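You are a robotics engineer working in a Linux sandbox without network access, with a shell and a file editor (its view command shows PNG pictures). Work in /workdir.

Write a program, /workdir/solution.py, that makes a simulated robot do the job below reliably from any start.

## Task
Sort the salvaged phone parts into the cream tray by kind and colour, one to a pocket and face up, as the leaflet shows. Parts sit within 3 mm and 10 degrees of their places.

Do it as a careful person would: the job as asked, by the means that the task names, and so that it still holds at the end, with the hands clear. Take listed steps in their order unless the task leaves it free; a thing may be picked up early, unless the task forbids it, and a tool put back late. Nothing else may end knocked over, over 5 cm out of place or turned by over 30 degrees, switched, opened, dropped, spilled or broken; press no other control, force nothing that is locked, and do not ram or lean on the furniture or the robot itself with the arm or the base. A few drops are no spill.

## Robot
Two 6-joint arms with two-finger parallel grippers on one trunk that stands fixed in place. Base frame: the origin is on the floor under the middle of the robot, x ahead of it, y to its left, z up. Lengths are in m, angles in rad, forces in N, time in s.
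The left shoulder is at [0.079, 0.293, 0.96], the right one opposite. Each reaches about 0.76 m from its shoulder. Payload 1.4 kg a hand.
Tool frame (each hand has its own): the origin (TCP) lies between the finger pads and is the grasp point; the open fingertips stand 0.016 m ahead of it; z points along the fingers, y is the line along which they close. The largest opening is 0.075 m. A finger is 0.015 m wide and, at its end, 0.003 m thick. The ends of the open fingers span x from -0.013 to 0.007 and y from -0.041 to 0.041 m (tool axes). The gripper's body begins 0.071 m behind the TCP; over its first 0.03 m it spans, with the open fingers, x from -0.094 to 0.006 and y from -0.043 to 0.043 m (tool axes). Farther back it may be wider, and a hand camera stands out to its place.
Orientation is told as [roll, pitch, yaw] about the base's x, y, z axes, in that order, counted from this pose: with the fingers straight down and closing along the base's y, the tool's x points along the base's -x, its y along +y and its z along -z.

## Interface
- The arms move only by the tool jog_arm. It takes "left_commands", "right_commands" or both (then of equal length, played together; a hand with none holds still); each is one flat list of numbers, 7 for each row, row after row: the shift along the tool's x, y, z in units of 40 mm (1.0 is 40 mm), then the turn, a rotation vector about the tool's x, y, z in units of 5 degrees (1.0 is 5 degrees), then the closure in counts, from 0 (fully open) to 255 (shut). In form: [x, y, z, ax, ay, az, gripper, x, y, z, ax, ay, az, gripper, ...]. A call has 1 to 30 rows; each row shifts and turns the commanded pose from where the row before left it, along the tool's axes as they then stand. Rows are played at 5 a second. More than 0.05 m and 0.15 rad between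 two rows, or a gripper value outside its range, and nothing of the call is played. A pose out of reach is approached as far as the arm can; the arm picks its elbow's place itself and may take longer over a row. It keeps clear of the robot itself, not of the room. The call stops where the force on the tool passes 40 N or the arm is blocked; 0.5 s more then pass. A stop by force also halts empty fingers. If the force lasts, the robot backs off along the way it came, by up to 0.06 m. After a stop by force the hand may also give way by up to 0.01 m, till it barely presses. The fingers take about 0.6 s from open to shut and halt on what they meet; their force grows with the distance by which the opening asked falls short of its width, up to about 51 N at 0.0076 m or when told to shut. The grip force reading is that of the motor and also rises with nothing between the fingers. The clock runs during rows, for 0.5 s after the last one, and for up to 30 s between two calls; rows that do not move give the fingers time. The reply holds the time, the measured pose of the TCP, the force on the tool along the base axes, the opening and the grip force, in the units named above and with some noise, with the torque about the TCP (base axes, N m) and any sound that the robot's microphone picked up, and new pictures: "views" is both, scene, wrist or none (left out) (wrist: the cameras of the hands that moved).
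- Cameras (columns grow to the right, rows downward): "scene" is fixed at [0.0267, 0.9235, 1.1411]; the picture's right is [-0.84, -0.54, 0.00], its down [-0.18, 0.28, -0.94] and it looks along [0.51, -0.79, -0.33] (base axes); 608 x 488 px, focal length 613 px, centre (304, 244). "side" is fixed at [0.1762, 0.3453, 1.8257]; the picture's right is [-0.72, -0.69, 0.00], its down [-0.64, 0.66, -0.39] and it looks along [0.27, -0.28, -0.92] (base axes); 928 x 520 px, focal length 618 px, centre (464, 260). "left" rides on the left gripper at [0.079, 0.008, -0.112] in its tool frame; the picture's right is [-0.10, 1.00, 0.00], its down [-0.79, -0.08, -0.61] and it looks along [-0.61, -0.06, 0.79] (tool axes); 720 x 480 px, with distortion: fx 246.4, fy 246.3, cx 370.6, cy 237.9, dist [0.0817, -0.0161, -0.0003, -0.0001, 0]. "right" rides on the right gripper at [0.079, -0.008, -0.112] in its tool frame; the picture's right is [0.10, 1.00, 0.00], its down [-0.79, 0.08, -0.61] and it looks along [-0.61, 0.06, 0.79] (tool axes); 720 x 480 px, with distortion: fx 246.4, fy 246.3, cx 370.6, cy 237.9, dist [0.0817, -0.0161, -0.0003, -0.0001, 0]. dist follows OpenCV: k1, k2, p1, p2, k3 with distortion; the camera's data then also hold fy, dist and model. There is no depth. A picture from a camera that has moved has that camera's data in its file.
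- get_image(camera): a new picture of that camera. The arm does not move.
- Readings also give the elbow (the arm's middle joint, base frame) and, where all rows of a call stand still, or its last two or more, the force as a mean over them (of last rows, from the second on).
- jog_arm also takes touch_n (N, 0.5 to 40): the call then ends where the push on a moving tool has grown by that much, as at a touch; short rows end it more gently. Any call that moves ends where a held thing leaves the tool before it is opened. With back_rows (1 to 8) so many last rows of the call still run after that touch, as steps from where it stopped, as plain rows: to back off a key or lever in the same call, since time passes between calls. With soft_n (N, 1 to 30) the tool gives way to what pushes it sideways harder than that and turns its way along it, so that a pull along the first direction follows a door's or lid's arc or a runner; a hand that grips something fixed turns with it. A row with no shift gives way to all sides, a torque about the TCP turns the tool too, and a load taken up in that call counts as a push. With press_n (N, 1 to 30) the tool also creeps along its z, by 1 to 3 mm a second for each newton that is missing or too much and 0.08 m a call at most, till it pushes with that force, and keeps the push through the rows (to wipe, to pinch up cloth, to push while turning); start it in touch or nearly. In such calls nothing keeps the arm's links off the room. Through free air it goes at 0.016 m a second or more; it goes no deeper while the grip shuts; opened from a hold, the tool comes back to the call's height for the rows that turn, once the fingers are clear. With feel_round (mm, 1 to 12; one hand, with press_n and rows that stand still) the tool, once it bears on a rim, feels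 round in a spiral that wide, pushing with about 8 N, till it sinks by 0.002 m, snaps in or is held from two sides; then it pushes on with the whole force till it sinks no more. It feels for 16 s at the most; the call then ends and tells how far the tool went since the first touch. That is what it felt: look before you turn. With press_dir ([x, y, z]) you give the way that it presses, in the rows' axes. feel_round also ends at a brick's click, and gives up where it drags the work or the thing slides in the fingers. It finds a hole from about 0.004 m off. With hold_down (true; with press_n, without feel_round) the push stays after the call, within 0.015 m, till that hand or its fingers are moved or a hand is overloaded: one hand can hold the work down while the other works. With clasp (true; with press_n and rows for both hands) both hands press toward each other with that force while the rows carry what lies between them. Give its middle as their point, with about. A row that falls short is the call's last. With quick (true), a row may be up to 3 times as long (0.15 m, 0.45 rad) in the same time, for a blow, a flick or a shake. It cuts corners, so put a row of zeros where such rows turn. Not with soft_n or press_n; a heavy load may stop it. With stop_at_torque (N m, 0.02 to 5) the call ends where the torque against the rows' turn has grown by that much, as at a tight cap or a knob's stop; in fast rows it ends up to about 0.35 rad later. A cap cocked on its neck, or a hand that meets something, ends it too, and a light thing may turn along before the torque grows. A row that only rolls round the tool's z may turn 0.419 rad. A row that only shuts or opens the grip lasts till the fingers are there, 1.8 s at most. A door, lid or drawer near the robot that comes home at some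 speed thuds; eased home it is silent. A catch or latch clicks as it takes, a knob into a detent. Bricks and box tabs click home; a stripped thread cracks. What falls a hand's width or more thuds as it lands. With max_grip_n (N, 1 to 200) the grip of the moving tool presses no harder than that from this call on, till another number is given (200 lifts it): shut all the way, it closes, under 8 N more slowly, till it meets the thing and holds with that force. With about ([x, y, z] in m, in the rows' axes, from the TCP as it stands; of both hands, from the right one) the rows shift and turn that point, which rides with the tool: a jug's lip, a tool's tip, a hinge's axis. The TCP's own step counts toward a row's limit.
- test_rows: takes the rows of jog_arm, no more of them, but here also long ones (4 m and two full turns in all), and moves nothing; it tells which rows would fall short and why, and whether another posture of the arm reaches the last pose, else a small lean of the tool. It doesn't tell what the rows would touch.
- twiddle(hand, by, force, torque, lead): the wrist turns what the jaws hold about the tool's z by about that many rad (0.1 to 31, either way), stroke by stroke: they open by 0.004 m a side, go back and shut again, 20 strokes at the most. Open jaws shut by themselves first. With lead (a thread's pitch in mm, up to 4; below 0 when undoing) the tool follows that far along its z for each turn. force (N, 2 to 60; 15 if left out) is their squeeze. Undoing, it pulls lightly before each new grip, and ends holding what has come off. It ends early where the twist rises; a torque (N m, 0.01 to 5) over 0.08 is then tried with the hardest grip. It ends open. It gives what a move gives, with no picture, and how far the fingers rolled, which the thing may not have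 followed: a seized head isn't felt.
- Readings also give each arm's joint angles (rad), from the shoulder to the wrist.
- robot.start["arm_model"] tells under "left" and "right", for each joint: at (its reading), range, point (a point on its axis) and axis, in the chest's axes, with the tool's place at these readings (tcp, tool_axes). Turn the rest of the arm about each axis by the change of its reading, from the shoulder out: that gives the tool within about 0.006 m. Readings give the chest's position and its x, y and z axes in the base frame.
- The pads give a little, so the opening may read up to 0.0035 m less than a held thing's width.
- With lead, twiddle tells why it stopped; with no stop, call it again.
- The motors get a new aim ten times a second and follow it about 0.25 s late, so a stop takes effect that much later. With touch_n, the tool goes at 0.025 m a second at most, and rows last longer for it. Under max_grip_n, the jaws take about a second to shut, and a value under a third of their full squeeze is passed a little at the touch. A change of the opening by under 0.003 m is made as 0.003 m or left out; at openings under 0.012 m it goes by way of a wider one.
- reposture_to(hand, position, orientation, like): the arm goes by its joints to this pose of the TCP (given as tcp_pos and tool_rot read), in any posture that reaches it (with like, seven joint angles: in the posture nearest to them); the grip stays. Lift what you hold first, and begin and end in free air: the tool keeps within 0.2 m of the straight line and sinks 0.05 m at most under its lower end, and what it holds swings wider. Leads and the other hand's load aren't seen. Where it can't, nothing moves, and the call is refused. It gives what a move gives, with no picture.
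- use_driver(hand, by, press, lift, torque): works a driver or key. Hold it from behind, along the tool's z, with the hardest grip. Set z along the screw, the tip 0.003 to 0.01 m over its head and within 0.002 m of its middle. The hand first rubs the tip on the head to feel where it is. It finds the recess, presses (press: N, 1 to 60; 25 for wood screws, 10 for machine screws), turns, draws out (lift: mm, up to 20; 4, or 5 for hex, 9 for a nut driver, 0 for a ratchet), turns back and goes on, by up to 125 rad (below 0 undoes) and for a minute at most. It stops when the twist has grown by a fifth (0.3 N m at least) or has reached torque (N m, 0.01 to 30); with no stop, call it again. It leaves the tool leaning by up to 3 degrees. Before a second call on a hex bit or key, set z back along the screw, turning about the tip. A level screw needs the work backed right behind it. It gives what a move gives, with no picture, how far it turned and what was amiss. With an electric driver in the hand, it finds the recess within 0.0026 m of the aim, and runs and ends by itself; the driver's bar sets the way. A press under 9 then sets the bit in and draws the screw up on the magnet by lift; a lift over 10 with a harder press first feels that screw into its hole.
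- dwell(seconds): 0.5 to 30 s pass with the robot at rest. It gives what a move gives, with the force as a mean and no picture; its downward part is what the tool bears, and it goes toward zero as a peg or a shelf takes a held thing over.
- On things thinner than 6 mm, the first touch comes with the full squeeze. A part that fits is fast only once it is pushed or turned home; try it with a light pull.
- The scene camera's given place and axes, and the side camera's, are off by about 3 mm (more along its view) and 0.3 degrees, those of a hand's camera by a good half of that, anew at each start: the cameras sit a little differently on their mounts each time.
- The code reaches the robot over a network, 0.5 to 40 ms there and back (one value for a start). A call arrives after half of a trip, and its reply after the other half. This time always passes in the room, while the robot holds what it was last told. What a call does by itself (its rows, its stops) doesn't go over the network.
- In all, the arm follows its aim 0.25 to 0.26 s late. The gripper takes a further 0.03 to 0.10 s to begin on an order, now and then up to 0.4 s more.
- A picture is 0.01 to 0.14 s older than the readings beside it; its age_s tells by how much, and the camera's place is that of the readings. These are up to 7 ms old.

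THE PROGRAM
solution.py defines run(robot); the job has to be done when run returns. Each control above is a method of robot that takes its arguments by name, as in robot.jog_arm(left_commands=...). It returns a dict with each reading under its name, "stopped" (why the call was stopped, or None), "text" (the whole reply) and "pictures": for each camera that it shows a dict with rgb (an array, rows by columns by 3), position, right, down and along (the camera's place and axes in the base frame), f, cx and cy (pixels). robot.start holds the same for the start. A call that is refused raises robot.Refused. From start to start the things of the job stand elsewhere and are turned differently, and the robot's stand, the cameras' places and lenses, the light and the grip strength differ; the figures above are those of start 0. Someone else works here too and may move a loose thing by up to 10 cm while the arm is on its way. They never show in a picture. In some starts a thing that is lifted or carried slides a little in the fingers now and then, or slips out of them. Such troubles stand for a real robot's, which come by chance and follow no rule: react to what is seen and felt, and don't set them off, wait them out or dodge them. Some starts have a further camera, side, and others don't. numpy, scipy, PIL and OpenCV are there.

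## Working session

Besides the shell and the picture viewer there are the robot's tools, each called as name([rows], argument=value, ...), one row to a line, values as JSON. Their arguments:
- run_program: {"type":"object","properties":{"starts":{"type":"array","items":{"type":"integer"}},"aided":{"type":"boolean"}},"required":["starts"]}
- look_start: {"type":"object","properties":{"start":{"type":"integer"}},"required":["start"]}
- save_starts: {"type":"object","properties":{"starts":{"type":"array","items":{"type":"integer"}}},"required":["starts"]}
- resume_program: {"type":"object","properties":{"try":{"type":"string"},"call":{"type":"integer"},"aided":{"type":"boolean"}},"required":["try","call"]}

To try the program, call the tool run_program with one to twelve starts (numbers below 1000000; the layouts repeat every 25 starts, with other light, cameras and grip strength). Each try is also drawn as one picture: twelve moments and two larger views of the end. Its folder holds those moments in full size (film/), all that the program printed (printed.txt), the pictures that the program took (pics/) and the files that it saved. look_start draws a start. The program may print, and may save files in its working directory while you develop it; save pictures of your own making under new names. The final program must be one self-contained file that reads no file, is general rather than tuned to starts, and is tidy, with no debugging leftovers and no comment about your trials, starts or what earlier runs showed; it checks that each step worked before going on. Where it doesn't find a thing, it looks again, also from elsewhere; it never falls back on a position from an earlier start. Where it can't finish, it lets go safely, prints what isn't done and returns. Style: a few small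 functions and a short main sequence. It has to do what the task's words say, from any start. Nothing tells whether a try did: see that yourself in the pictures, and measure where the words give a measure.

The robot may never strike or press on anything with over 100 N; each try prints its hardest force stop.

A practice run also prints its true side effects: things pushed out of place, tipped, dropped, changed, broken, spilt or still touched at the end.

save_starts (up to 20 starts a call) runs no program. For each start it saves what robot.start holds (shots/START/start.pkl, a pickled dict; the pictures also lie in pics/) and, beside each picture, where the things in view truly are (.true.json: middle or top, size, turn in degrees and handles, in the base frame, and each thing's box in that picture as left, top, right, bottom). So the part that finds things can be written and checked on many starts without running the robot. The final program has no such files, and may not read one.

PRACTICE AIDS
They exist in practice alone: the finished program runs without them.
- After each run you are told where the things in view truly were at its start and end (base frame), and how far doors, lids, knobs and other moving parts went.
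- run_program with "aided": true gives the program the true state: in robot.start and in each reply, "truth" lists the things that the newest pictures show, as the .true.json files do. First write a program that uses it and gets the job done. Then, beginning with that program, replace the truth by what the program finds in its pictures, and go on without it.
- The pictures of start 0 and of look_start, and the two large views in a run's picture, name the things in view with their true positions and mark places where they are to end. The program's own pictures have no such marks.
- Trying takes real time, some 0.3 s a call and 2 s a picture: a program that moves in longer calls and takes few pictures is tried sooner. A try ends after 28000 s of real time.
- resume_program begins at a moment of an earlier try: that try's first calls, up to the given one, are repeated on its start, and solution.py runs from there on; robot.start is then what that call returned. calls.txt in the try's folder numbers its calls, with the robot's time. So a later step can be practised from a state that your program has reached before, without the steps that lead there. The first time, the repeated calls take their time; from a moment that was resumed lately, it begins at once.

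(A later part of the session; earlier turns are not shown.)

run_program(starts=[119,120,121,122,123,125,127,128,129,130,131,151])

```text
start 119: the program ran to its end; ended at 2006 s after 996 calls; force stops 0; side effects: none; picture: runs/042_start119/film.png
truly, at the start (base frame, m): charge port board middle [0.508, -0.239, 0.732], turned 84.0 degrees; charge port board middle [0.572, -0.233, 0.732], turned -101.0 degrees; charge port board middle [0.488, 0.465, 0.732], turned 96.0 degrees; charge port board middle [0.55, 0.46, 0.732], turned 96.0 degrees; charge port board middle [0.484, 0.373, 0.732], turned -89.0 degrees; charge port board middle [0.365, 0.475, 0.732], turned -101.0 degrees; dual sim holder middle [0.436, -0.153, 0.731], turned -86.0 degrees; dual sim holder middle [0.503, -0.147, 0.731], turned 96.0 degrees; dual sim holder middle [0.446, -0.247, 0.731], turned 93.0 degrees; dual sim holder middle [0.307, 0.48, 0.731], turned -116.0 degrees; dual sim holder middle [0.565, -0.141, 0.731], turned -95.0 degrees; dual sim holder middle [0.54, 0.368, 0.731], turned 70.0 degrees; camera bezel middle [0.319, -0.165, 0.731], turned -102.0 degrees; camera module middle [0.598, 0.161, 0.724], turned -61.0 degrees; camera bezel middle [0.323, -0.257, 0.731], turned -72.0 degrees; camera module middle [0.322, -0.122, 0.727], turned -106.0 degrees
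truly, at the end (base frame, m): charge port board middle [0.477, 0.21, 0.729], turned -90.0 degrees; charge port board middle [0.517, 0.21, 0.729], turned -90.0 degrees; charge port board middle [0.477, 0.11, 0.729], turned -89.0 degrees; charge port board middle [0.516, 0.11, 0.729], turned -91.0 degrees; charge port board middle [0.516, 0.01, 0.729], turned -91.0 degrees; charge port board middle [0.477, 0.009, 0.729], turned -90.0 degrees; dual sim holder middle [0.422, 0.045, 0.728], turned -90.0 degrees; dual sim holder middle [0.422, -0.014, 0.728], turned -91.0 degrees; dual sim holder middle [0.387, 0.045, 0.728], turned -91.0 degrees; dual sim holder middle [0.387, -0.013, 0.728], turned -91.0 degrees; dual sim holder middle [0.352, 0.044, 0.728], turned -89.0 degrees; dual sim holder middle [0.352, -0.014, 0.728], turned -90.0 degrees; camera bezel middle [0.36, 0.153, 0.728], turned -90.0 degrees; camera module middle [0.413, 0.207, 0.731], turned -90.0 degrees; camera bezel middle [0.361, 0.107, 0.728], turned -96.0 degrees; camera module middle [0.361, 0.207, 0.731], turned -92.0 degrees
Trouble with a blue board: no grip reaches it.
Trouble with a blue board: no grip reaches it.
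Trouble with a blue board: no grip reaches it.
Trouble with a blue board: no grip reaches it.
Trouble with a blue board: no grip reaches it.
Trouble with a blue board: no grip reaches it.
Trouble with a blue board: no grip reaches it.
Trouble with a blue board: no grip reaches it.
Trouble with a blue board: no grip reaches it.
Trouble with a blue board: no grip reaches it.
Trouble with a blue board: its place has been taken.
Trouble with a red holder: its place has been taken.
Trouble with a yellow holder: it is not there.
Trouble with a blue board: it is not there.
All parts are in their pockets.

start 120: the program ran to its end; ended at 1184 s after 759 calls; force stops 0; side effects: none; picture: runs/042_start120/film.png
truly, at the start (base frame, m): charge port board middle [0.545, -0.327, 0.732], turned 80.0 degrees; charge port board middle [0.609, -0.325, 0.732], turned -104.0 degrees; charge port board middle [0.569, 0.36, 0.732], turned 94.0 degrees; charge port board middle [0.631, 0.353, 0.732], turned 94.0 degrees; charge port board middle [0.562, 0.269, 0.732], turned -91.0 degrees; charge port board middle [0.446, 0.374, 0.732], turned -103.0 degrees; dual sim holder middle [0.478, -0.237, 0.731], turned -90.0 degrees; dual sim holder middle [0.546, -0.235, 0.731], turned 93.0 degrees; dual sim holder middle [0.483, -0.33, 0.731], turned 90.0 degrees; dual sim holder middle [0.388, 0.381, 0.731], turned -118.0 degrees; dual sim holder middle [0.608, -0.232, 0.731], turned -99.0 degrees; dual sim holder middle [0.618, 0.262, 0.731], turned 68.0 degrees; camera bezel middle [0.36, -0.242, 0.731], turned -106.0 degrees; camera module middle [0.428, 0.399, 0.727], turned 157.0 degrees; camera bezel middle [0.359, -0.334, 0.731], turned -76.0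 degrees; camera module middle [0.498, -0.442, 0.724], turned 66.0 degrees
truly, at the end (base frame, m): charge port board middle [0.577, 0.11, 0.729], turned -91.0 degrees; charge port board middle [0.616, 0.11, 0.729], turned -89.0 degrees; charge port board middle [0.578, 0.009, 0.729], turned -89.0 degrees; charge port board middle [0.616, 0.01, 0.729], turned -89.0 degrees; charge port board middle [0.616, -0.09, 0.729], turned -89.0 degrees; charge port board middle [0.578, -0.091, 0.729], turned -89.0 degrees; dual sim holder middle [0.523, -0.114, 0.728], turned -89.0 degrees; dual sim holder middle [0.523, -0.056, 0.728], turned -90.0 degrees; dual sim holder middle [0.488, -0.056, 0.728], turned -90.0 degrees; dual sim holder middle [0.488, -0.114, 0.728], turned -92.0 degrees; dual sim holder middle [0.452, -0.055, 0.728], turned -88.0 degrees; dual sim holder middle [0.452, -0.115, 0.728], turned -90.0 degrees; camera bezel middle [0.461, 0.053, 0.728], turned -89.0 degrees; camera module middle [0.461, 0.144, 0.731], turned 90.0 degrees; camera bezel middle [0.461, 0.006, 0.728], turned -89.0 degrees; camera module middle [0.461, 0.107, 0.731], turned -179.0 degrees
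Trouble with a module: the fingers missed it.
All parts are in their pockets.

start 121: the program ran to its end; ended at 1406 s after 890 calls; force stops 0; side effects: none; picture: runs/042_start121/film.png
truly, at the start (base frame, m): charge port board middle [0.514, -0.317, 0.732], turned 72.0 degrees; charge port board middle [0.578, -0.324, 0.732], turned -113.0 degrees; charge port board middle [0.508, 0.399, 0.732], turned 94.0 degrees; charge port board middle [0.57, 0.392, 0.732], turned 95.0 degrees; charge port board middle [0.502, 0.308, 0.732], turned -90.0 degrees; charge port board middle [0.386, 0.412, 0.732], turned -102.0 degrees; dual sim holder middle [0.461, -0.218, 0.731], turned -98.0 degrees; dual sim holder middle [0.528, -0.226, 0.731], turned 85.0 degrees; dual sim holder middle [0.452, -0.312, 0.731], turned 81.0 degrees; dual sim holder middle [0.327, 0.419, 0.731], turned -117.0 degrees; dual sim holder middle [0.59, -0.232, 0.731], turned -107.0 degrees; dual sim holder middle [0.558, 0.301, 0.731], turned 69.0 degrees; camera bezel middle [0.344, -0.207, 0.731], turned -114.0 degrees; camera module middle [0.332, 0.146, 0.724], turned -164.0 degrees; camera bezel middle [0.329, -0.297, 0.731], turned -84.0 degrees; camera module middle [0.523, -0.347, 0.727], turned 41.0 degrees
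truly, at the end (base frame, m): charge port board middle [0.564, 0.16, 0.729], turned -91.0 degrees; charge port board middle [0.525, 0.159, 0.729], turned -90.0 degrees; charge port board middle [0.526, 0.058, 0.729], turned -90.0 degrees; charge port board middle [0.565, 0.06, 0.729], turned -89.0 degrees; charge port board middle [0.566, -0.04, 0.729], turned -89.0 degrees; charge port board middle [0.526, -0.041, 0.729], turned -89.0 degrees; dual sim holder middle [0.471, -0.006, 0.728], turned -88.0 degrees; dual sim holder middle [0.471, -0.066, 0.728], turned -89.0 degrees; dual sim holder middle [0.436, -0.006, 0.728], turned -91.0 degrees; dual sim holder middle [0.437, -0.066, 0.728], turned -90.0 degrees; dual sim holder middle [0.402, -0.007, 0.728], turned -88.0 degrees; dual sim holder middle [0.402, -0.066, 0.728], turned -89.0 degrees; camera bezel middle [0.41, 0.102, 0.728], turned 1.0 degrees; camera module middle [0.459, 0.194, 0.731], turned -179.0 degrees; camera bezel middle [0.41, 0.056, 0.728], turned 0.0 degrees; camera module middle [0.409, 0.156, 0.731], turned -180.0 degrees
Trouble with a black board: it is not where it was put.
Trouble with a bezel: it is in its pocket after all.
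Trouble with a module: it is in its pocket after all.
All parts are in their pockets.

start 122: the program ran to its end; ended at 1175 s after 751 calls; force stops 0; side effects: none; picture: runs/042_start122/film.png
truly, at the start (base frame, m): charge port board middle [0.608, -0.348, 0.732], turned 78.0 degrees; charge port board middle [0.673, -0.349, 0.732], turned -107.0 degrees; charge port board middle [0.571, 0.368, 0.732], turned 101.0 degrees; charge port board middle [0.634, 0.368, 0.732], turned 101.0 degrees; charge port board middle [0.576, 0.276, 0.732], turned -84.0 degrees; charge port board middle [0.448, 0.367, 0.732], turned -96.0 degrees; dual sim holder middle [0.545, -0.256, 0.731], turned -92.0 degrees; dual sim holder middle [0.613, -0.256, 0.731], turned 91.0 degrees; dual sim holder middle [0.547, -0.349, 0.731], turned 87.0 degrees; dual sim holder middle [0.39, 0.367, 0.731], turned -111.0 degrees; dual sim holder middle [0.676, -0.256, 0.731], turned -101.0 degrees; dual sim holder middle [0.632, 0.276, 0.731], turned 75.0 degrees; camera bezel middle [0.428, -0.256, 0.731], turned -108.0 degrees; camera module middle [0.633, 0.267, 0.736], turned -79.0 degrees; camera bezel middle [0.423, -0.348, 0.731], turned -78.0 degrees; camera module middle [0.639, -0.222, 0.727], turned -104.0 degrees
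truly, at the end (base frame, m): charge port board middle [0.577, 0.11, 0.729], turned -91.0 degrees; charge port board middle [0.617, 0.11, 0.729], turned -91.0 degrees; charge port board middle [0.578, 0.01, 0.729], turned -91.0 degrees; charge port board middle [0.616, 0.009, 0.729], turned -90.0 degrees; charge port board middle [0.615, -0.091, 0.729], turned -90.0 degrees; charge port board middle [0.577, -0.09, 0.729], turned -91.0 degrees; dual sim holder middle [0.522, -0.055, 0.728], turned -89.0 degrees; dual sim holder middle [0.522, -0.115, 0.728], turned -89.0 degrees; dual sim holder middle [0.487, -0.056, 0.728], turned -88.0 degrees; dual sim holder middle [0.487, -0.114, 0.728], turned -88.0 degrees; dual sim holder middle [0.451, -0.055, 0.728], turned -90.0 degrees; dual sim holder middle [0.452, -0.114, 0.728], turned -90.0 degrees; camera bezel middle [0.46, 0.052, 0.728], turned -89.0 degrees; camera module middle [0.461, 0.145, 0.731], turned -91.0 degrees; camera bezel middle [0.461, 0.007, 0.728], turned -91.0 degrees; camera module middle [0.462, 0.107, 0.731], turned -1.0 degrees
All parts are in their pockets.

start 123: the program ran to its end; ended at 1485 s after 811 calls; force stops 0; side effects: none; picture: runs/042_start123/film.png
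truly, at the start (base frame, m): charge port board middle [0.513, -0.299, 0.732], turned 68.0 degrees; charge port board middle [0.577, -0.31, 0.732], turned -117.0 degrees; charge port board middle [0.489, 0.469, 0.732], turned 106.0 degrees; charge port board middle [0.551, 0.475, 0.732], turned 106.0 degrees; charge port board middle [0.502, 0.378, 0.732], turned -79.0 degrees; charge port board middle [0.366, 0.457, 0.732], turned -91.0 degrees; dual sim holder middle [0.468, -0.197, 0.731], turned -102.0 degrees; dual sim holder middle [0.534, -0.209, 0.731], turned 81.0 degrees; dual sim holder middle [0.452, -0.289, 0.731], turned 77.0 degrees; dual sim holder middle [0.308, 0.452, 0.731], turned -105.0 degrees; dual sim holder middle [0.596, -0.219, 0.731], turned -111.0 degrees; dual sim holder middle [0.557, 0.383, 0.731], turned 80.0 degrees; camera bezel middle [0.351, -0.177, 0.731], turned -118.0 degrees; camera module middle [0.576, 0.409, 0.727], turned -12.0 degrees; camera bezel middle [0.331, -0.266, 0.731], turned -88.0 degrees; camera module middle [0.613, -0.249, 0.727], turned -2.0 degrees
truly, at the end (base frame, m): charge port board middle [0.517, 0.21, 0.729], turned -95.0 degrees; charge port board middle [0.477, 0.211, 0.729], turned -89.0 degrees; charge port board middle [0.516, 0.109, 0.729], turned -90.0 degrees; charge port board middle [0.477, 0.11, 0.729], turned -88.0 degrees; charge port board middle [0.515, 0.01, 0.729], turned -90.0 degrees; charge port board middle [0.476, 0.01, 0.729], turned -89.0 degrees; dual sim holder middle [0.422, 0.046, 0.728], turned -90.0 degrees; dual sim holder middle [0.422, -0.014, 0.728], turned -90.0 degrees; dual sim holder middle [0.387, 0.046, 0.728], turned -89.0 degrees; dual sim holder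 middle [0.387, -0.014, 0.728], turned -93.0 degrees; dual sim holder middle [0.353, 0.045, 0.728], turned -90.0 degrees; dual sim holder middle [0.352, -0.014, 0.728], turned -92.0 degrees; camera bezel middle [0.412, 0.107, 0.728], turned -91.0 degrees; camera module middle [0.412, 0.208, 0.731], turned -89.0 degrees; camera bezel middle [0.362, 0.106, 0.728], turned 0.0 degrees; camera module middle [0.36, 0.208, 0.731], turned 0.0 degrees
Trouble with a blue board: its place has been taken.
Trouble with a blue board: it is not there.
Trouble with a module: it is in its pocket after all.
Trouble with a module: it is not where it was put.
All parts are in their pockets.

start 125: the program ran to its end; ended at 1159 s after 700 calls; force stops 0; side effects: none; picture: runs/042_start125/film.png
truly, at the start (base frame, m): charge port board middle [0.572, -0.244, 0.732], turned 81.0 degrees; charge port board middle [0.637, -0.241, 0.732], turned -103.0 degrees; charge port board middle [0.596, 0.469, 0.732], turned 106.0 degrees; charge port board middle [0.658, 0.474, 0.732], turned 106.0 degrees; charge port board middle [0.609, 0.378, 0.732], turned -79.0 degrees; charge port board middle [0.473, 0.456, 0.732], turned -91.0 degrees; dual sim holder middle [0.504, -0.156, 0.731], turned -89.0 degrees; dual sim holder middle [0.571, -0.152, 0.731], turned 94.0 degrees; dual sim holder middle [0.51, -0.249, 0.731], turned 91.0 degrees; dual sim holder middle [0.415, 0.451, 0.731], turned -105.0 degrees; dual sim holder middle [0.634, -0.148, 0.731], turned -98.0 degrees; dual sim holder middle [0.664, 0.383, 0.731], turned 80.0 degrees; camera bezel middle [0.386, -0.163, 0.731], turned -105.0 degrees; camera module middle [0.347, 0.237, 0.724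], turned -137.0 degrees; camera bezel middle [0.387, -0.255, 0.731], turned -75.0 degrees; camera module middle [0.349, 0.106, 0.724], turned 101.0 degrees
truly, at the end (base frame, m): charge port board middle [0.578, 0.21, 0.729], turned -90.0 degrees; charge port board middle [0.617, 0.21, 0.729], turned -90.0 degrees; charge port board middle [0.616, 0.11, 0.729], turned -91.0 degrees; charge port board middle [0.578, 0.11, 0.729], turned -92.0 degrees; charge port board middle [0.616, 0.01, 0.729], turned -88.0 degrees; charge port board middle [0.578, 0.01, 0.729], turned -91.0 degrees; dual sim holder middle [0.522, 0.045, 0.728], turned -89.0 degrees; dual sim holder middle [0.522, -0.014, 0.728], turned -90.0 degrees; dual sim holder middle [0.488, 0.046, 0.728], turned -91.0 degrees; dual sim holder middle [0.487, -0.014, 0.728], turned -88.0 degrees; dual sim holder middle [0.452, 0.044, 0.728], turned -89.0 degrees; dual sim holder middle [0.453, -0.014, 0.728], turned -91.0 degrees; camera bezel middle [0.462, 0.153, 0.728], turned 0.0 degrees; camera module middle [0.512, 0.206, 0.731], turned -92.0 degrees; camera bezel middle [0.462, 0.106, 0.728], turned 0.0 degrees; camera module middle [0.461, 0.245, 0.731], turned -178.0 degrees
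Trouble with a blue board: it is not there.
Trouble with a bezel: it is in its pocket after all.
All parts are in their pockets.

start 127: the program ran to its end; ended at 1374 s after 832 calls; force stops 0; side effects: none; picture: runs/042_start127/film.png
truly, at the start (base frame, m): charge port board middle [0.53, -0.329, 0.732], turned 84.0 degrees; charge port board middle [0.595, -0.323, 0.732], turned -101.0 degrees; charge port board middle [0.532, 0.406, 0.732], turned 99.0 degrees; charge port board middle [0.595, 0.404, 0.732], turned 100.0 degrees; charge port board middle [0.534, 0.314, 0.732], turned -85.0 degrees; charge port board middle [0.409, 0.408, 0.732], turned -97.0 degrees; dual sim holder middle [0.459, -0.243, 0.731], turned -87.0 degrees; dual sim holder middle [0.526, -0.237, 0.731], turned 96.0 degrees; dual sim holder middle [0.469, -0.336, 0.731], turned 93.0 degrees; dual sim holder middle [0.351, 0.409, 0.731], turned -112.0 degrees; dual sim holder middle [0.588, -0.231, 0.731], turned -95.0 degrees; dual sim holder middle [0.59, 0.312, 0.731], turned 74.0 degrees; camera bezel middle [0.342, -0.254, 0.731], turned -103.0 degrees; camera module middle [0.458, 0.478, 0.724], turned 172.0 degrees; camera bezel middle [0.345, -0.346, 0.731], turned -73.0 degrees; camera module middle [0.388, -0.396, 0.726], turned 177.0 degrees
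truly, at the end (base frame, m): charge port board middle [0.527, 0.16, 0.729], turned -91.0 degrees; charge port board middle [0.565, 0.16, 0.729], turned -90.0 degrees; charge port board middle [0.528, 0.06, 0.729], turned -91.0 degrees; charge port board middle [0.566, 0.06, 0.729], turned -90.0 degrees; charge port board middle [0.566, -0.04, 0.729], turned -89.0 degrees; charge port board middle [0.527, -0.039, 0.729], turned -90.0 degrees; dual sim holder middle [0.472, -0.063, 0.728], turned -91.0 degrees; dual sim holder middle [0.471, -0.004, 0.728], turned -91.0 degrees; dual sim holder middle [0.437, -0.004, 0.728], turned -89.0 degrees; dual sim holder middle [0.436, -0.064, 0.728], turned -92.0 degrees; dual sim holder middle [0.401, -0.004, 0.728], turned -91.0 degrees; dual sim holder middle [0.401, -0.063, 0.728], turned -89.0 degrees; camera bezel middle [0.412, 0.104, 0.728], turned -1.0 degrees; camera module middle [0.411, 0.157, 0.731], turned 180.0 degrees; camera bezel middle [0.412, 0.058, 0.728], turned 0.0 degrees; camera module middle [0.41, 0.196, 0.731], turned 0.0 degrees
Trouble with a blue board: it is not there.
Trouble with a black board: it did not get there.
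All parts are in their pockets.

start 128: the program ran to its end; ended at 1070 s after 673 calls; force stops 0; side effects: none; picture: runs/042_start128/film.png
truly, at the start (base frame, m): charge port board middle [0.569, -0.235, 0.732], turned 81.0 degrees; charge port board middle [0.634, -0.232, 0.732], turned -103.0 degrees; charge port board middle [0.597, 0.449, 0.732], turned 95.0 degrees; charge port board middle [0.659, 0.443, 0.732], turned 96.0 degrees; charge port board middle [0.593, 0.357, 0.732], turned -89.0 degrees; charge port board middle [0.474, 0.459, 0.732], turned -101.0 degrees; dual sim holder middle [0.501, -0.146, 0.731], turned -89.0 degrees; dual sim holder middle [0.568, -0.143, 0.731], turned 94.0 degrees; dual sim holder middle [0.507, -0.24, 0.731], turned 91.0 degrees; dual sim holder middle [0.416, 0.465, 0.731], turned -116.0 degrees; dual sim holder middle [0.631, -0.139, 0.731], turned -98.0 degrees; dual sim holder middle [0.648, 0.352, 0.731], turned 70.0 degrees; camera bezel middle [0.383, -0.153, 0.731], turned -105.0 degrees; camera module middle [0.356, 0.113, 0.724], turned -147.0 degrees; camera bezel middle [0.384, -0.245, 0.731], turned -75.0 degrees; camera module middle [0.515, -0.339, 0.724], turned 147.0 degrees
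truly, at the end (base frame, m): charge port board middle [0.577, 0.21, 0.729], turned -89.0 degrees; charge port board middle [0.616, 0.21, 0.729], turned -92.0 degrees; charge port board middle [0.577, 0.11, 0.729], turned -90.0 degrees; charge port board middle [0.615, 0.111, 0.729], turned -90.0 degrees; charge port board middle [0.617, 0.01, 0.729], turned -91.0 degrees; charge port board middle [0.577, 0.01, 0.729], turned -89.0 degrees; dual sim holder middle [0.522, 0.044, 0.728], turned -91.0 degrees; dual sim holder middle [0.522, -0.014, 0.728], turned -90.0 degrees; dual sim holder middle [0.487, 0.045, 0.728], turned -92.0 degrees; dual sim holder middle [0.487, -0.014, 0.728], turned -92.0 degrees; dual sim holder middle [0.452, 0.045, 0.728], turned -89.0 degrees; dual sim holder middle [0.452, -0.014, 0.728], turned -92.0 degrees; camera bezel middle [0.462, 0.154, 0.728], turned -88.0 degrees; camera module middle [0.511, 0.206, 0.731], turned -89.0 degrees; camera bezel middle [0.462, 0.107, 0.728], turned 4.0 degrees; camera module middle [0.461, 0.207, 0.731], turned -89.0 degrees
All parts are in their pockets.

start 129: the program ran to its end; ended at 1054 s after 639 calls; force stops 0; side effects: none; picture: runs/042_start129/film.png
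truly, at the start (base frame, m): charge port board middle [0.492, -0.302, 0.732], turned 78.0 degrees; charge port board middle [0.557, -0.303, 0.732], turned -107.0 degrees; charge port board middle [0.545, 0.417, 0.732], turned 102.0 degrees; charge port board middle [0.608, 0.419, 0.732], turned 103.0 degrees; charge port board middle [0.553, 0.326, 0.732], turned -82.0 degrees; charge port board middle [0.422, 0.412, 0.732], turned -94.0 degrees; dual sim holder middle [0.43, -0.21, 0.731], turned -92.0 degrees; dual sim holder middle [0.497, -0.21, 0.731], turned 91.0 degrees; dual sim holder middle [0.43, -0.303, 0.731], turned 87.0 degrees; dual sim holder middle [0.364, 0.41, 0.731], turned -109.0 degrees; dual sim holder middle [0.56, -0.21, 0.731], turned -101.0 degrees; dual sim holder middle [0.609, 0.327, 0.731], turned 77.0 degrees; camera bezel middle [0.312, -0.21, 0.731], turned -108.0 degrees; camera module middle [0.259, 0.433, 0.724], turned 19.0 degrees; camera bezel middle [0.307, -0.301, 0.731], turned -78.0 degrees; camera module middle [0.715, -0.222, 0.724], turned 130.0 degrees
truly, at the end (base frame, m): charge port board middle [0.439, 0.168, 0.729], turned -111.0 degrees; charge port board middle [0.475, 0.154, 0.729], turned -113.0 degrees; charge port board middle [0.439, 0.061, 0.729], turned -111.0 degrees; charge port board middle [0.402, 0.075, 0.729], turned -112.0 degrees; charge port board middle [0.401, -0.032, 0.729], turned -112.0 degrees; charge port board middle [0.365, -0.018, 0.729], turned -113.0 degrees; dual sim holder middle [0.305, -0.019, 0.728], turned -113.0 degrees; dual sim holder middle [0.327, 0.035, 0.728], turned -114.0 degrees; dual sim holder middle [0.294, 0.048, 0.728], turned -112.0 degrees; dual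 sim holder middle [0.272, -0.006, 0.728], turned -114.0 degrees; dual sim holder middle [0.262, 0.061, 0.728], turned -112.0 degrees; dual sim holder middle [0.24, 0.006, 0.728], turned -112.0 degrees; camera bezel middle [0.311, 0.157, 0.728], turned -21.0 degrees; camera module middle [0.344, 0.244, 0.731], turned -112.0 degrees; camera bezel middle [0.293, 0.115, 0.728], turned -22.0 degrees; camera module middle [0.33, 0.208, 0.731], turned 155.0 degrees
Trouble with a module: its place has been taken.
All parts are in their pockets.

start 130: the program ran to its end; ended at 1002 s after 640 calls; force stops 0; side effects: none; picture: runs/042_start130/film.png
truly, at the start (base frame, m): charge port board middle [0.554, -0.275, 0.732], turned 77.0 degrees; charge port board middle [0.619, -0.276, 0.732], turned -107.0 degrees; charge port board middle [0.566, 0.428, 0.732], turned 102.0 degrees; charge port board middle [0.629, 0.429, 0.732], turned 102.0 degrees; charge port board middle [0.572, 0.336, 0.732], turned -83.0 degrees; charge port board middle [0.443, 0.425, 0.732], turned -95.0 degrees; dual sim holder middle [0.492, -0.182, 0.731], turned -93.0 degrees; dual sim holder middle [0.56, -0.183, 0.731], turned 90.0 degrees; dual sim holder middle [0.492, -0.276, 0.731], turned 87.0 degrees; dual sim holder middle [0.385, 0.424, 0.731], turned -110.0 degrees; dual sim holder middle [0.623, -0.184, 0.731], turned -102.0 degrees; dual sim holder middle [0.628, 0.337, 0.731], turned 76.0 degrees; camera bezel middle [0.375, -0.181, 0.731], turned -109.0 degrees; camera module middle [0.551, 0.394, 0.727], turned 122.0 degrees; camera bezel middle [0.369, -0.273, 0.731], turned -79.0 degrees; camera module middle [0.295, -0.002, 0.724],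 turned -12.0 degrees
truly, at the end (base frame, m): charge port board middle [0.527, 0.16, 0.729], turned -91.0 degrees; charge port board middle [0.566, 0.16, 0.729], turned -89.0 degrees; charge port board middle [0.565, 0.06, 0.729], turned -91.0 degrees; charge port board middle [0.527, 0.061, 0.729], turned -90.0 degrees; charge port board middle [0.566, -0.04, 0.729], turned -89.0 degrees; charge port board middle [0.527, -0.041, 0.729], turned -89.0 degrees; dual sim holder middle [0.472, -0.006, 0.728], turned -90.0 degrees; dual sim holder middle [0.472, -0.065, 0.728], turned -91.0 degrees; dual sim holder middle [0.437, -0.005, 0.728], turned -90.0 degrees; dual sim holder middle [0.437, -0.064, 0.728], turned -91.0 degrees; dual sim holder middle [0.402, -0.005, 0.728], turned -90.0 degrees; dual sim holder middle [0.401, -0.064, 0.728], turned -90.0 degrees; camera bezel middle [0.411, 0.102, 0.728], turned -1.0 degrees; camera module middle [0.412, 0.195, 0.731], turned 91.0 degrees; camera bezel middle [0.411, 0.056, 0.728], turned -2.0 degrees; camera module middle [0.462, 0.157, 0.731], turned 91.0 degrees
Trouble with a module: it is not there.
All parts are in their pockets.

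start 131: the program ran to its end; ended at 1170 s after 760 calls; force stops 0; side effects: none; picture: runs/042_start131/film.png
truly, at the start (base frame, m): charge port board middle [0.566, -0.267, 0.732], turned 67.0 degrees; charge port board middle [0.629, -0.28, 0.732], turned -118.0 degrees; charge port board middle [0.598, 0.448, 0.732], turned 96.0 degrees; charge port board middle [0.66, 0.443, 0.732], turned 97.0 degrees; charge port board middle [0.595, 0.356, 0.732], turned -88.0 degrees; charge port board middle [0.475, 0.456, 0.732], turned -100.0 degrees; dual sim holder middle [0.522, -0.164, 0.731], turned -103.0 degrees; dual sim holder middle [0.588, -0.177, 0.731], turned 80.0 degrees; dual sim holder middle [0.505, -0.256, 0.731], turned 76.0 degrees; dual sim holder middle [0.417, 0.461, 0.731], turned -115.0 degrees; dual sim holder middle [0.65, -0.189, 0.731], turned -112.0 degrees; dual sim holder middle [0.651, 0.351, 0.731], turned 70.0 degrees; camera bezel middle [0.406, -0.141, 0.731], turned -119.0 degrees; camera module middle [0.496, 0.399, 0.727], turned 82.0 degrees; camera bezel middle [0.384, -0.231, 0.731], turned -89.0 degrees; camera module middle [0.564, -0.129, 0.727], turned 147.0 degrees
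truly, at the end (base frame, m): charge port board middle [0.615, 0.21, 0.729], turned -90.0 degrees; charge port board middle [0.577, 0.21, 0.729], turned -91.0 degrees; charge port board middle [0.617, 0.11, 0.729], turned -90.0 degrees; charge port board middle [0.577, 0.11, 0.729], turned -90.0 degrees; charge port board middle [0.615, 0.011, 0.729], turned -89.0 degrees; charge port board middle [0.577, 0.009, 0.729], turned -90.0 degrees; dual sim holder middle [0.523, 0.045, 0.728], turned -90.0 degrees; dual sim holder middle [0.522, -0.014, 0.728], turned -89.0 degrees; dual sim holder middle [0.487, 0.045, 0.728], turned -91.0 degrees; dual sim holder middle [0.487, -0.015, 0.728], turned -90.0 degrees; dual sim holder middle [0.452, 0.045, 0.728], turned -90.0 degrees; dual sim holder middle [0.452, -0.015, 0.728], turned -90.0 degrees; camera bezel middle [0.46, 0.153, 0.728], turned -90.0 degrees; camera module middle [0.513, 0.206, 0.731], turned 90.0 degrees; camera bezel middle [0.461, 0.106, 0.728], turned 89.0 degrees; camera module middle [0.461, 0.207, 0.731], turned 179.0 degrees
Trouble with a purple holder: it did not get there.
All parts are in their pockets.

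start 151: the program ran to its end; ended at 1471 s after 871 calls; force stops 0; side effects: none; picture: runs/042_start151/film.png
truly, at the start (base frame, m): charge port board middle [0.571, -0.363, 0.732], turned 66.0 degrees; charge port board middle [0.635, -0.377, 0.732], turned -119.0 degrees; charge port board middle [0.545, 0.338, 0.732], turned 100.0 degrees; charge port board middle [0.607, 0.338, 0.732], turned 101.0 degrees; charge port board middle [0.549, 0.246, 0.732], turned -84.0 degrees; charge port board middle [0.422, 0.338, 0.732], turned -96.0 degrees; dual sim holder middle [0.53, -0.259, 0.731], turned -104.0 degrees; dual sim holder middle [0.596, -0.274, 0.731], turned 78.0 degrees; dual sim holder middle [0.511, -0.351, 0.731], turned 75.0 degrees; dual sim holder middle [0.363, 0.338, 0.731], turned -111.0 degrees; dual sim holder middle [0.657, -0.287, 0.731], turned -113.0 degrees; dual sim holder middle [0.605, 0.246, 0.731], turned 75.0 degrees; camera bezel middle [0.415, -0.234, 0.731], turned -121.0 degrees; camera module middle [0.387, 0.188, 0.726], turned -65.0 degrees; camera bezel middle [0.39, -0.323, 0.731], turned -90.0 degrees; camera module middle [0.477, -0.365, 0.727], turned 30.0 degrees
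truly, at the end (base frame, m): charge port board middle [0.616, 0.109, 0.729], turned -89.0 degrees; charge port board middle [0.577, 0.11, 0.729], turned -90.0 degrees; charge port board middle [0.577, 0.01, 0.729], turned -90.0 degrees; charge port board middle [0.616, 0.01, 0.729], turned -92.0 degrees; charge port board middle [0.617, -0.09, 0.729], turned -90.0 degrees; charge port board middle [0.577, -0.091, 0.729], turned -89.0 degrees; dual sim holder middle [0.522, -0.055, 0.728], turned -91.0 degrees; dual sim holder middle [0.523, -0.114, 0.728], turned -91.0 degrees; dual sim holder middle [0.488, -0.055, 0.728], turned -91.0 degrees; dual sim holder middle [0.488, -0.114, 0.728], turned -91.0 degrees; dual sim holder middle [0.452, -0.055, 0.728], turned -90.0 degrees; dual sim holder middle [0.452, -0.114, 0.728], turned -92.0 degrees; camera bezel middle [0.461, 0.053, 0.728], turned 2.0 degrees; camera module middle [0.513, 0.145, 0.731], turned -89.0 degrees; camera bezel middle [0.461, 0.007, 0.728], turned 1.0 degrees; camera module middle [0.46, 0.108, 0.731], turned 90.0 degrees
Trouble with a blue board: it is not there.
Trouble with a blue board: the fingers missed it.
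Trouble with a black board: it did not get there.
Trouble with a module: the hand did not settle.
All parts are in their pockets.
```

```bash
cd /workdir/dev; ls; wc -l p[0-9]_*.py; cat sm.sh nt.sh build.sh; ./sm.sh '042*'
```

```text
F016left.pkl
F016right.pkl
F018left.pkl
F018right.pkl
S18.pkl
__pycache__
a.pkl
a1.py
a2.py
a3.py
a4.py
a5.py
a6.py
a7.py
allviews.pkl
allviews2.pkl
b.pkl
b1.py
b2.py
b3.py
b4.py
bak
build.sh
c.pkl
c1.py
c10.py
c11.py
c12.py
c13.py
c14.py
c15.py
c2.py
c3.py
c4.py
c5.py
c6.py
c7.py
c8.py
c9.py
core.py
core_old.py
corner.py
d0.txt
d1.py
d1.txt
d10.py
d11.py
d12.py
d13.py
d2.py
d3.py
d4.py
d5.py
d6.py
d7.py
d8.py
d9.py
det29.pkl
det35.pkl
det39.pkl
det43.pkl
det45.pkl
det47.pkl
drop.py
e.py
e1.py
e2.py
e3.py
e4.py
ed.py
edge.py
f1.py
f2.py
f3.py
f4.py
f5.py
f6.py
f7.py
fits.pkl
flip.py
g1.py
g29.png
g35.png
g39.png
g43.png
g45.png
g47.png
geo.py
h1.py
holders.pkl
hues.pkl
jarm.py
k1.py
k10.py
k11.py
k12.py
k2.py
k3.py
k4.py
k5.py
k6.py
k7.py
k8.py
k9.py
kin.py
l1.py
l10.py
l11.py
l12.py
l13.py
l14.py
l15.py
l16.py
l2.py
l3.py
l4.py
l5.py
l6.py
l7.py
l8.py
l9.py
leaf.png
lib.py
log.py
m1.png
m2.png
m20.py
m21.py
m22.py
m23.py
m24.py
m25.py
m5.png
m6.png
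mask_left.png
mask_right.png
mods.pkl
mods2.pkl
mont.py
n1.py
n2.py
n3.py
n4.py
n5.py
n6.py
nt.sh
o1.txt
o2.txt
p1_geometry.py
p2_vision.py
p3_tray.py
p4_arm.py
p5_scene.py
p6_plan.py
p7_moves.py
q1.py
q10.py
q11.py
q12.py
q13.py
q14.py
q15.py
q2.py
q20.py
q21.py
q22.py
q23.py
q24.py
q25.py
q26.py
q27.py
q28.py
q29.py
q3.py
q30.py
q31.py
q32.py
q33.py
q34.py
q35.py
q36.py
q37.py
q38.py
q39.py
q4.py
q40.py
q41.py
q42.py
q43.py
q44.py
q5.py
q6.py
q7.py
q8.py
q9.py
replay.py
rot.py
sm.sh
st.py
sub.py
t1.py
t10.py
t11.py
t12.py
t13.py
t2.py
t3.py
t4.py
t5.py
t6.py
t7.py
t8.py
t9.py
trayviews.pkl
truth.py
x_fric.py
x_ik.py
x_main.py
x_reach.py
x_survey.py
xarm.py
  224 p1_geometry.py
  298 p2_vision.py
   54 p3_tray.py
  230 p4_arm.py
  150 p5_scene.py
  128 p6_plan.py
  386 p7_moves.py
 1470 total
#!/bin/sh
# short summary
for d in /workdir/runs/$1; do echo "== $d"; grep "FAILED\|STOPPED\|SOUND\|NOT SEATED\|TRAY MOVED\|SURVEY\|EXAMINE\|CHECK\|END\|settle False\|go failed\|FINAL.*False" $d/notes.txt | sed 's/  */ /g; s/\[ /[/g' | cut -c1-110 | head -${2:-40}; done
#!/bin/sh
# usage: nt.sh run [from] [to]
grep -v "   seen\|settle True" /workdir/runs/$1/notes.txt | sed 's/  */ /g; s/\[ /[/g' | awk -v a=${2:-0} -v b=${3:-99999} '$1>=a && $1<=b' | cut -c1-150
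cd /workdir/dev; cat p[0-9]_*.py $1 log.py > ../solution.py; python -m py_compile ../solution.py
== /workdir/runs/042_start119
3 SURVEY left
29 SURVEY right
31 TRAY MOVED [-8.4 6.4 0. 0. 0. -7.5]
41 TRAY MOVED [-2.9 -1.9 0. 0. 0. -2.9]
51 FAILED no grip reaches it
51 EXAMINE [142.9 -348.5 3.3]
57 FAILED no grip reaches it
57 EXAMINE [139.5 -344.8 3.3]
63 FAILED no grip reaches it
63 EXAMINE [139.4 -345.5 3.2]
69 FAILED no grip reaches it
69 EXAMINE [139.3 -346.3 3.2]
75 FAILED no grip reaches it
75 EXAMINE [139.7 -345.6 3.1]
81 FAILED no grip reaches it
81 EXAMINE [140.4 -343.6 3.2]
87 FAILED no grip reaches it
87 EXAMINE [139.5 -346. 3.1]
93 FAILED no grip reaches it
93 EXAMINE [139.3 -345.4 3. ]
99 FAILED no grip reaches it
99 EXAMINE [139.6 -346. 2.7]
105 FAILED no grip reaches it
105 EXAMINE [139.5 -345.8 3. ]
123 TRAY MOVED [-6.6 1.7 0. 0. 0. -8.3]
123 FAILED its place has been taken
130 EXAMINE [-159. -185. -7.]
149 TRAY MOVED [-0.2 -0.3 0. 0. 0. -1.4]
184 TRAY MOVED [-8.3 2.7 0. 0. 0. -8.5]
184 TRAY MOVED [-7.3 1.4 0. 0. 0. -6.8]
193 TRAY MOVED [-8.8 5.9 0. 0. 0. -4. ]
224 TRAY MOVED [-2. 1.2 0. 0. 0. -14.6]
235 TRAY MOVED [-7.8 4.1 0. 0. 0. -8.7]
265 TRAY MOVED [-1.3 0.5 0. 0. 0. 1.2]
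311 TRAY MOVED [-6.6 2.5 0. 0. 0. -8. ]
335 TRAY MOVED [-8.9 1. 0. 0. 0. -9.2]
335 FAILED its place has been taken
342 EXAMINE [-161.3 -184.7 -7. ]
348 TRAY MOVED [-5.5 2.9 0. 0. 0. -0.3]
362 TRAY MOVED [-1.5 -0.3 0. 0. 0. 1.9]
== /workdir/runs/042_start120
3 SURVEY left
29 SURVEY right
263 LIES black board [2.6 0. 2. 5.1 -139. 85.1] NOT SEATED
491 EXAMINE [90.8 263.1 4. ]
648 FAILED the fingers missed it
650 EXAMINE [183.9 257.9 0. ]
744 CHECK
759 END 1073 s
== /workdir/runs/042_start121
3 SURVEY left
29 SURVEY right
250 FAILED it is not where it was put
250 EXAMINE [47. -100.5 0. ]
441 EXAMINE [56.3 237.8 3.1]
558 LIES bezel [0.5 2.6 1.8 85.5 -69.4 1595.5] NOT SEATED
561 FAILED it is in its pocket after all
688 LIES module [0.7 3.5 2. -6.5 389. -3083.7] NOT SEATED
691 FAILED it is in its pocket after all
691 CHECK
704 EXAMINE [-68.5 43.1 0. ]
711 EXAMINE [-17.4 97.3 0. ]
717 EXAMINE [-68.5 97.3 0. ]
723 FINAL bezel bezel [0.4 3.2 2. 104.7 0.6 19.5] 0.8 False
723 FINAL module module [1.4 2.3 -0.1 0.5 -8. -90.6] 0.64 False
752 LIES bezel [-0. -3.2 2. -93.2 -6. 111.8] NOT SEATED
814 CHECK
827 EXAMINE [-17.4 97.3 0. ]
834 FINAL module module [-1.5 0.3 -0.2 -5.1 13.9 15.4] 0.45 False
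876 CHECK
890 END 1227 s
== /workdir/runs/042_start122
3 SURVEY left
29 SURVEY right
438 LIES purple holder [1.8 -0.2 1.3 9.2 -190.2 -115.8] NOT SEATED
479 EXAMINE [106.9 258.4 3.2]
636 LIES module [3.3 -0.2 1.5 -187.8 -167.3 1568. ] NOT SEATED
736 CHECK
751 END 1059 s
== /workdir/runs/042_start123
3 SURVEY left
29 SURVEY right
61 TRAY MOVED [-5.7 1.3 0. 0. 0. -1.2]
67 TRAY MOVED [-6.2 1.9 0. 0. 0. -0. ]
81 TRAY MOVED [-0.4 -1.1 0. 0. 0. 3.2]
100 TRAY MOVED [-5.7 1.3 0. 0. 0. 7. ]
100 FAILED its place has been taken
103 TRAY MOVED [-6.2 2. 0. 0. 0. 1.4]
107 EXAMINE [-155. -43. -7.]
132 TRAY MOVED [1.9 1.8 0. 0. 0. 1.2]
132 FAILED it is not there
132 EXAMINE [-154.5 -10.6 -6.7]
138 TRAY MOVED [-3.3 0.2 0. 0. 0. 0.4]
140 TRAY MOVED [2.2 2.8 0. 0. 0. 0.9]
181 TRAY MOVED [-6.3 5.6 0. 0. 0. 4.8]
191 TRAY MOVED [-0.5 0.2 0. 0. 0. 3.9]
214 TRAY MOVED [-5.1 3.8 0. 0. 0. 2.2]
424 LIES purple holder [0.6 -3.5 1.5 -90.7 -9.5 50.6] NOT SEATED
493 TRAY MOVED [-0.9 4. 0. 0. 0. 1.4]
518 TRAY MOVED [-6.8 2.5 0. 0. 0. 0.2]
527 LIES bezel [-5. 0.2 2.1 102.1 84.1 1574.7] NOT SEATED
616 LIES module [-2.6 0.4 1.5 10. 257.8 -2.8] NOT SEATED
618 FAILED it is in its pocket after all
674 FAILED it is not where it was put
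674 EXAMINE [-155.5 163.8 -7. ]
680 TRAY MOVED [-1.5 4.8 0. 0. 0. 0.6]
701 CHECK
713 TRAY MOVED [-4.3 1.6 0. 0. 0. 7.5]
715 EXAMINE [81.8 102.5 0. ]
723 EXAMINE [82.6 2.2 0. ]
729 EXAMINE [43.5 2. 0. ]
735 EXAMINE [-46.3 -63.9 0. ]
743 EXAMINE [-45.9 -123.1 0. ]
749 EXAMINE [-81.4 -64.2 0. ]
755 EXAMINE [-81. -123.3 0. ]
761 EXAMINE [-22.1 44.6 0. ]
768 EXAMINE [-21.7 -1.6 0. ]
774 EXAMINE [-73.2 44.2 0. ]
780 EXAMINE [-72.9 -2. 0. ]
786 EXAMINE [-22.8 137. 0. ]
== /workdir/runs/042_start125
3 SURVEY left
29 SURVEY right
71 FAILED it is not there
71 EXAMINE [-153.9 -45.5 -7.1]
537 LIES bezel [2.5 0.6 1.6 54.4 -89.3 1300.7] NOT SEATED
577 LIES bezel [1.2 -3. 1.5 -57. 51.4 1588.4] NOT SEATED
580 FAILED it is in its pocket after all
663 LIES module [3.4 -0.6 1.4 -215.4 -185.4 1555.2] NOT SEATED
684 CHECK
700 END 1098 s
== /workdir/runs/042_start127
3 SURVEY left
29 SURVEY right
71 FAILED it is not there
71 EXAMINE [-152.2 -11.7 -6.8]
108 TRAY MOVED [2.4 2.7 0. 0. 0. -0.6]
114 TRAY MOVED [3.1 2. 0. 0. 0. -2.5]
117 TRAY MOVED [-1.4 -2.2 0. 0. 0. 1.7]
117 TRAY MOVED [-0.4 -1.2 0. 0. 0. 0.3]
119 TRAY MOVED [-0.1 -1. 0. 0. 0. 2.3]
272 LIES black board [2.3 -0.8 1.7 4.8 -124.3 17. ] NOT SEATED
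274 TRAY MOVED [1.6 -1.3 0. 0. 0. -2. ]
304 STOPPED stopped in row 8 (right hand): the held thing left the tool; the commanded pose is now the measure
304 go failed False [-109.3 73.1 8.2 16. -9.6 455.7]
304 FAILED it did not get there
306 EXAMINE [-64.9 -28.7 0. ]
692 settle False 16 [1.7 -2. 2.1 16.7 0.6 -4.7]
751 SURVEY left
774 SURVEY right
818 CHECK
832 END 1201 s
== /workdir/runs/042_start128
3 SURVEY left
29 SURVEY right
657 CHECK
673 END 997 s
== /workdir/runs/042_start129
3 SURVEY left
29 SURVEY right
592 TRAY MOVED [-121.1 34.1 0. 0. 0. -379.8]
592 FAILED its place has been taken
599 EXAMINE [-32.7 -146.9 -7. ]
625 TRAY MOVED [-121.4 33. 0. 0. 0. -373.6]
625 CHECK
639 END 975 s
== /workdir/runs/042_start130
3 SURVEY left
29 SURVEY right
541 TRAY MOVED [1.1 -0.1 0. 0. 0. -6.7]
573 LIES module [3.6 -0.1 1.4 -23.7 -252. -37.8] NOT SEATED
602 FAILED it is not there
602 EXAMINE [162.3 319.4 -4. ]
626 CHECK
640 END 966 s
== /workdir/runs/042_start131
3 SURVEY left
29 SURVEY right
466 STOPPED stopped in row 14 (right hand): the held thing left the tool; the commanded pose is now the measur
466 go failed False [-19.3 23.4 2. -14.6 43.9 335.8]
466 FAILED it did not get there
468 EXAMINE [-98.9 -100.9 0. ]
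600 LIES bezel [-0.1 -7. 1.1 -105.9 100.3 1500.3] NOT SEATED
741 CHECK
760 END 1083 s
== /workdir/runs/042_start151
3 SURVEY left
29 SURVEY right
60 TRAY MOVED [3.5 5. 0. 0. 0. 1. ]
66 TRAY MOVED [3.7 5.2 0. 0. 0. 0.4]
69 TRAY MOVED [-5.4 1.9 0. 0. 0. 1.3]
69 FAILED it is not there
69 EXAMINE [-152.3 -8.8 -6.8]
73 TRAY MOVED [1.3 0.7 0. 0. 0. 0.5]
77 TRAY MOVED [-3.9 1.8 0. 0. 0. -2. ]
82 FAILED the fingers missed it
84 EXAMINE [-147.1 87.5 0. ]
270 STOPPED stopped in row 6 (right hand): the held thing left the tool; the commanded pose is now the measure
270 go failed False [-168. 93. 10.5 15.6 -12.5 -6.5]
270 FAILED it did not get there
272 EXAMINE [-88.9 -6.5 0. ]
396 TRAY MOVED [-2.4 0.5 0. 0. 0. 1.8]
398 TRAY MOVED [-2.8 1.3 0. 0. 0. 1.7]
646 settle False 16 [-2.7 0.6 0. 3.3 10.9 -25.4]
647 FAILED the hand did not settle
654 EXAMINE [-159.5 28.4 -7. ]
756 CHECK
770 EXAMINE [-20.3 98.6 0. ]
777 EXAMINE [-71.5 98.5 0. ]
783 FINAL module module [0.8 3.4 1.6 254.7 -0.3 31.6] 0.86 False
783 FINAL module module [1.1 1.3 0. 0.8 -4.2 -147.8] 0.55 False
856 CHECK
871 END 1287 s
```

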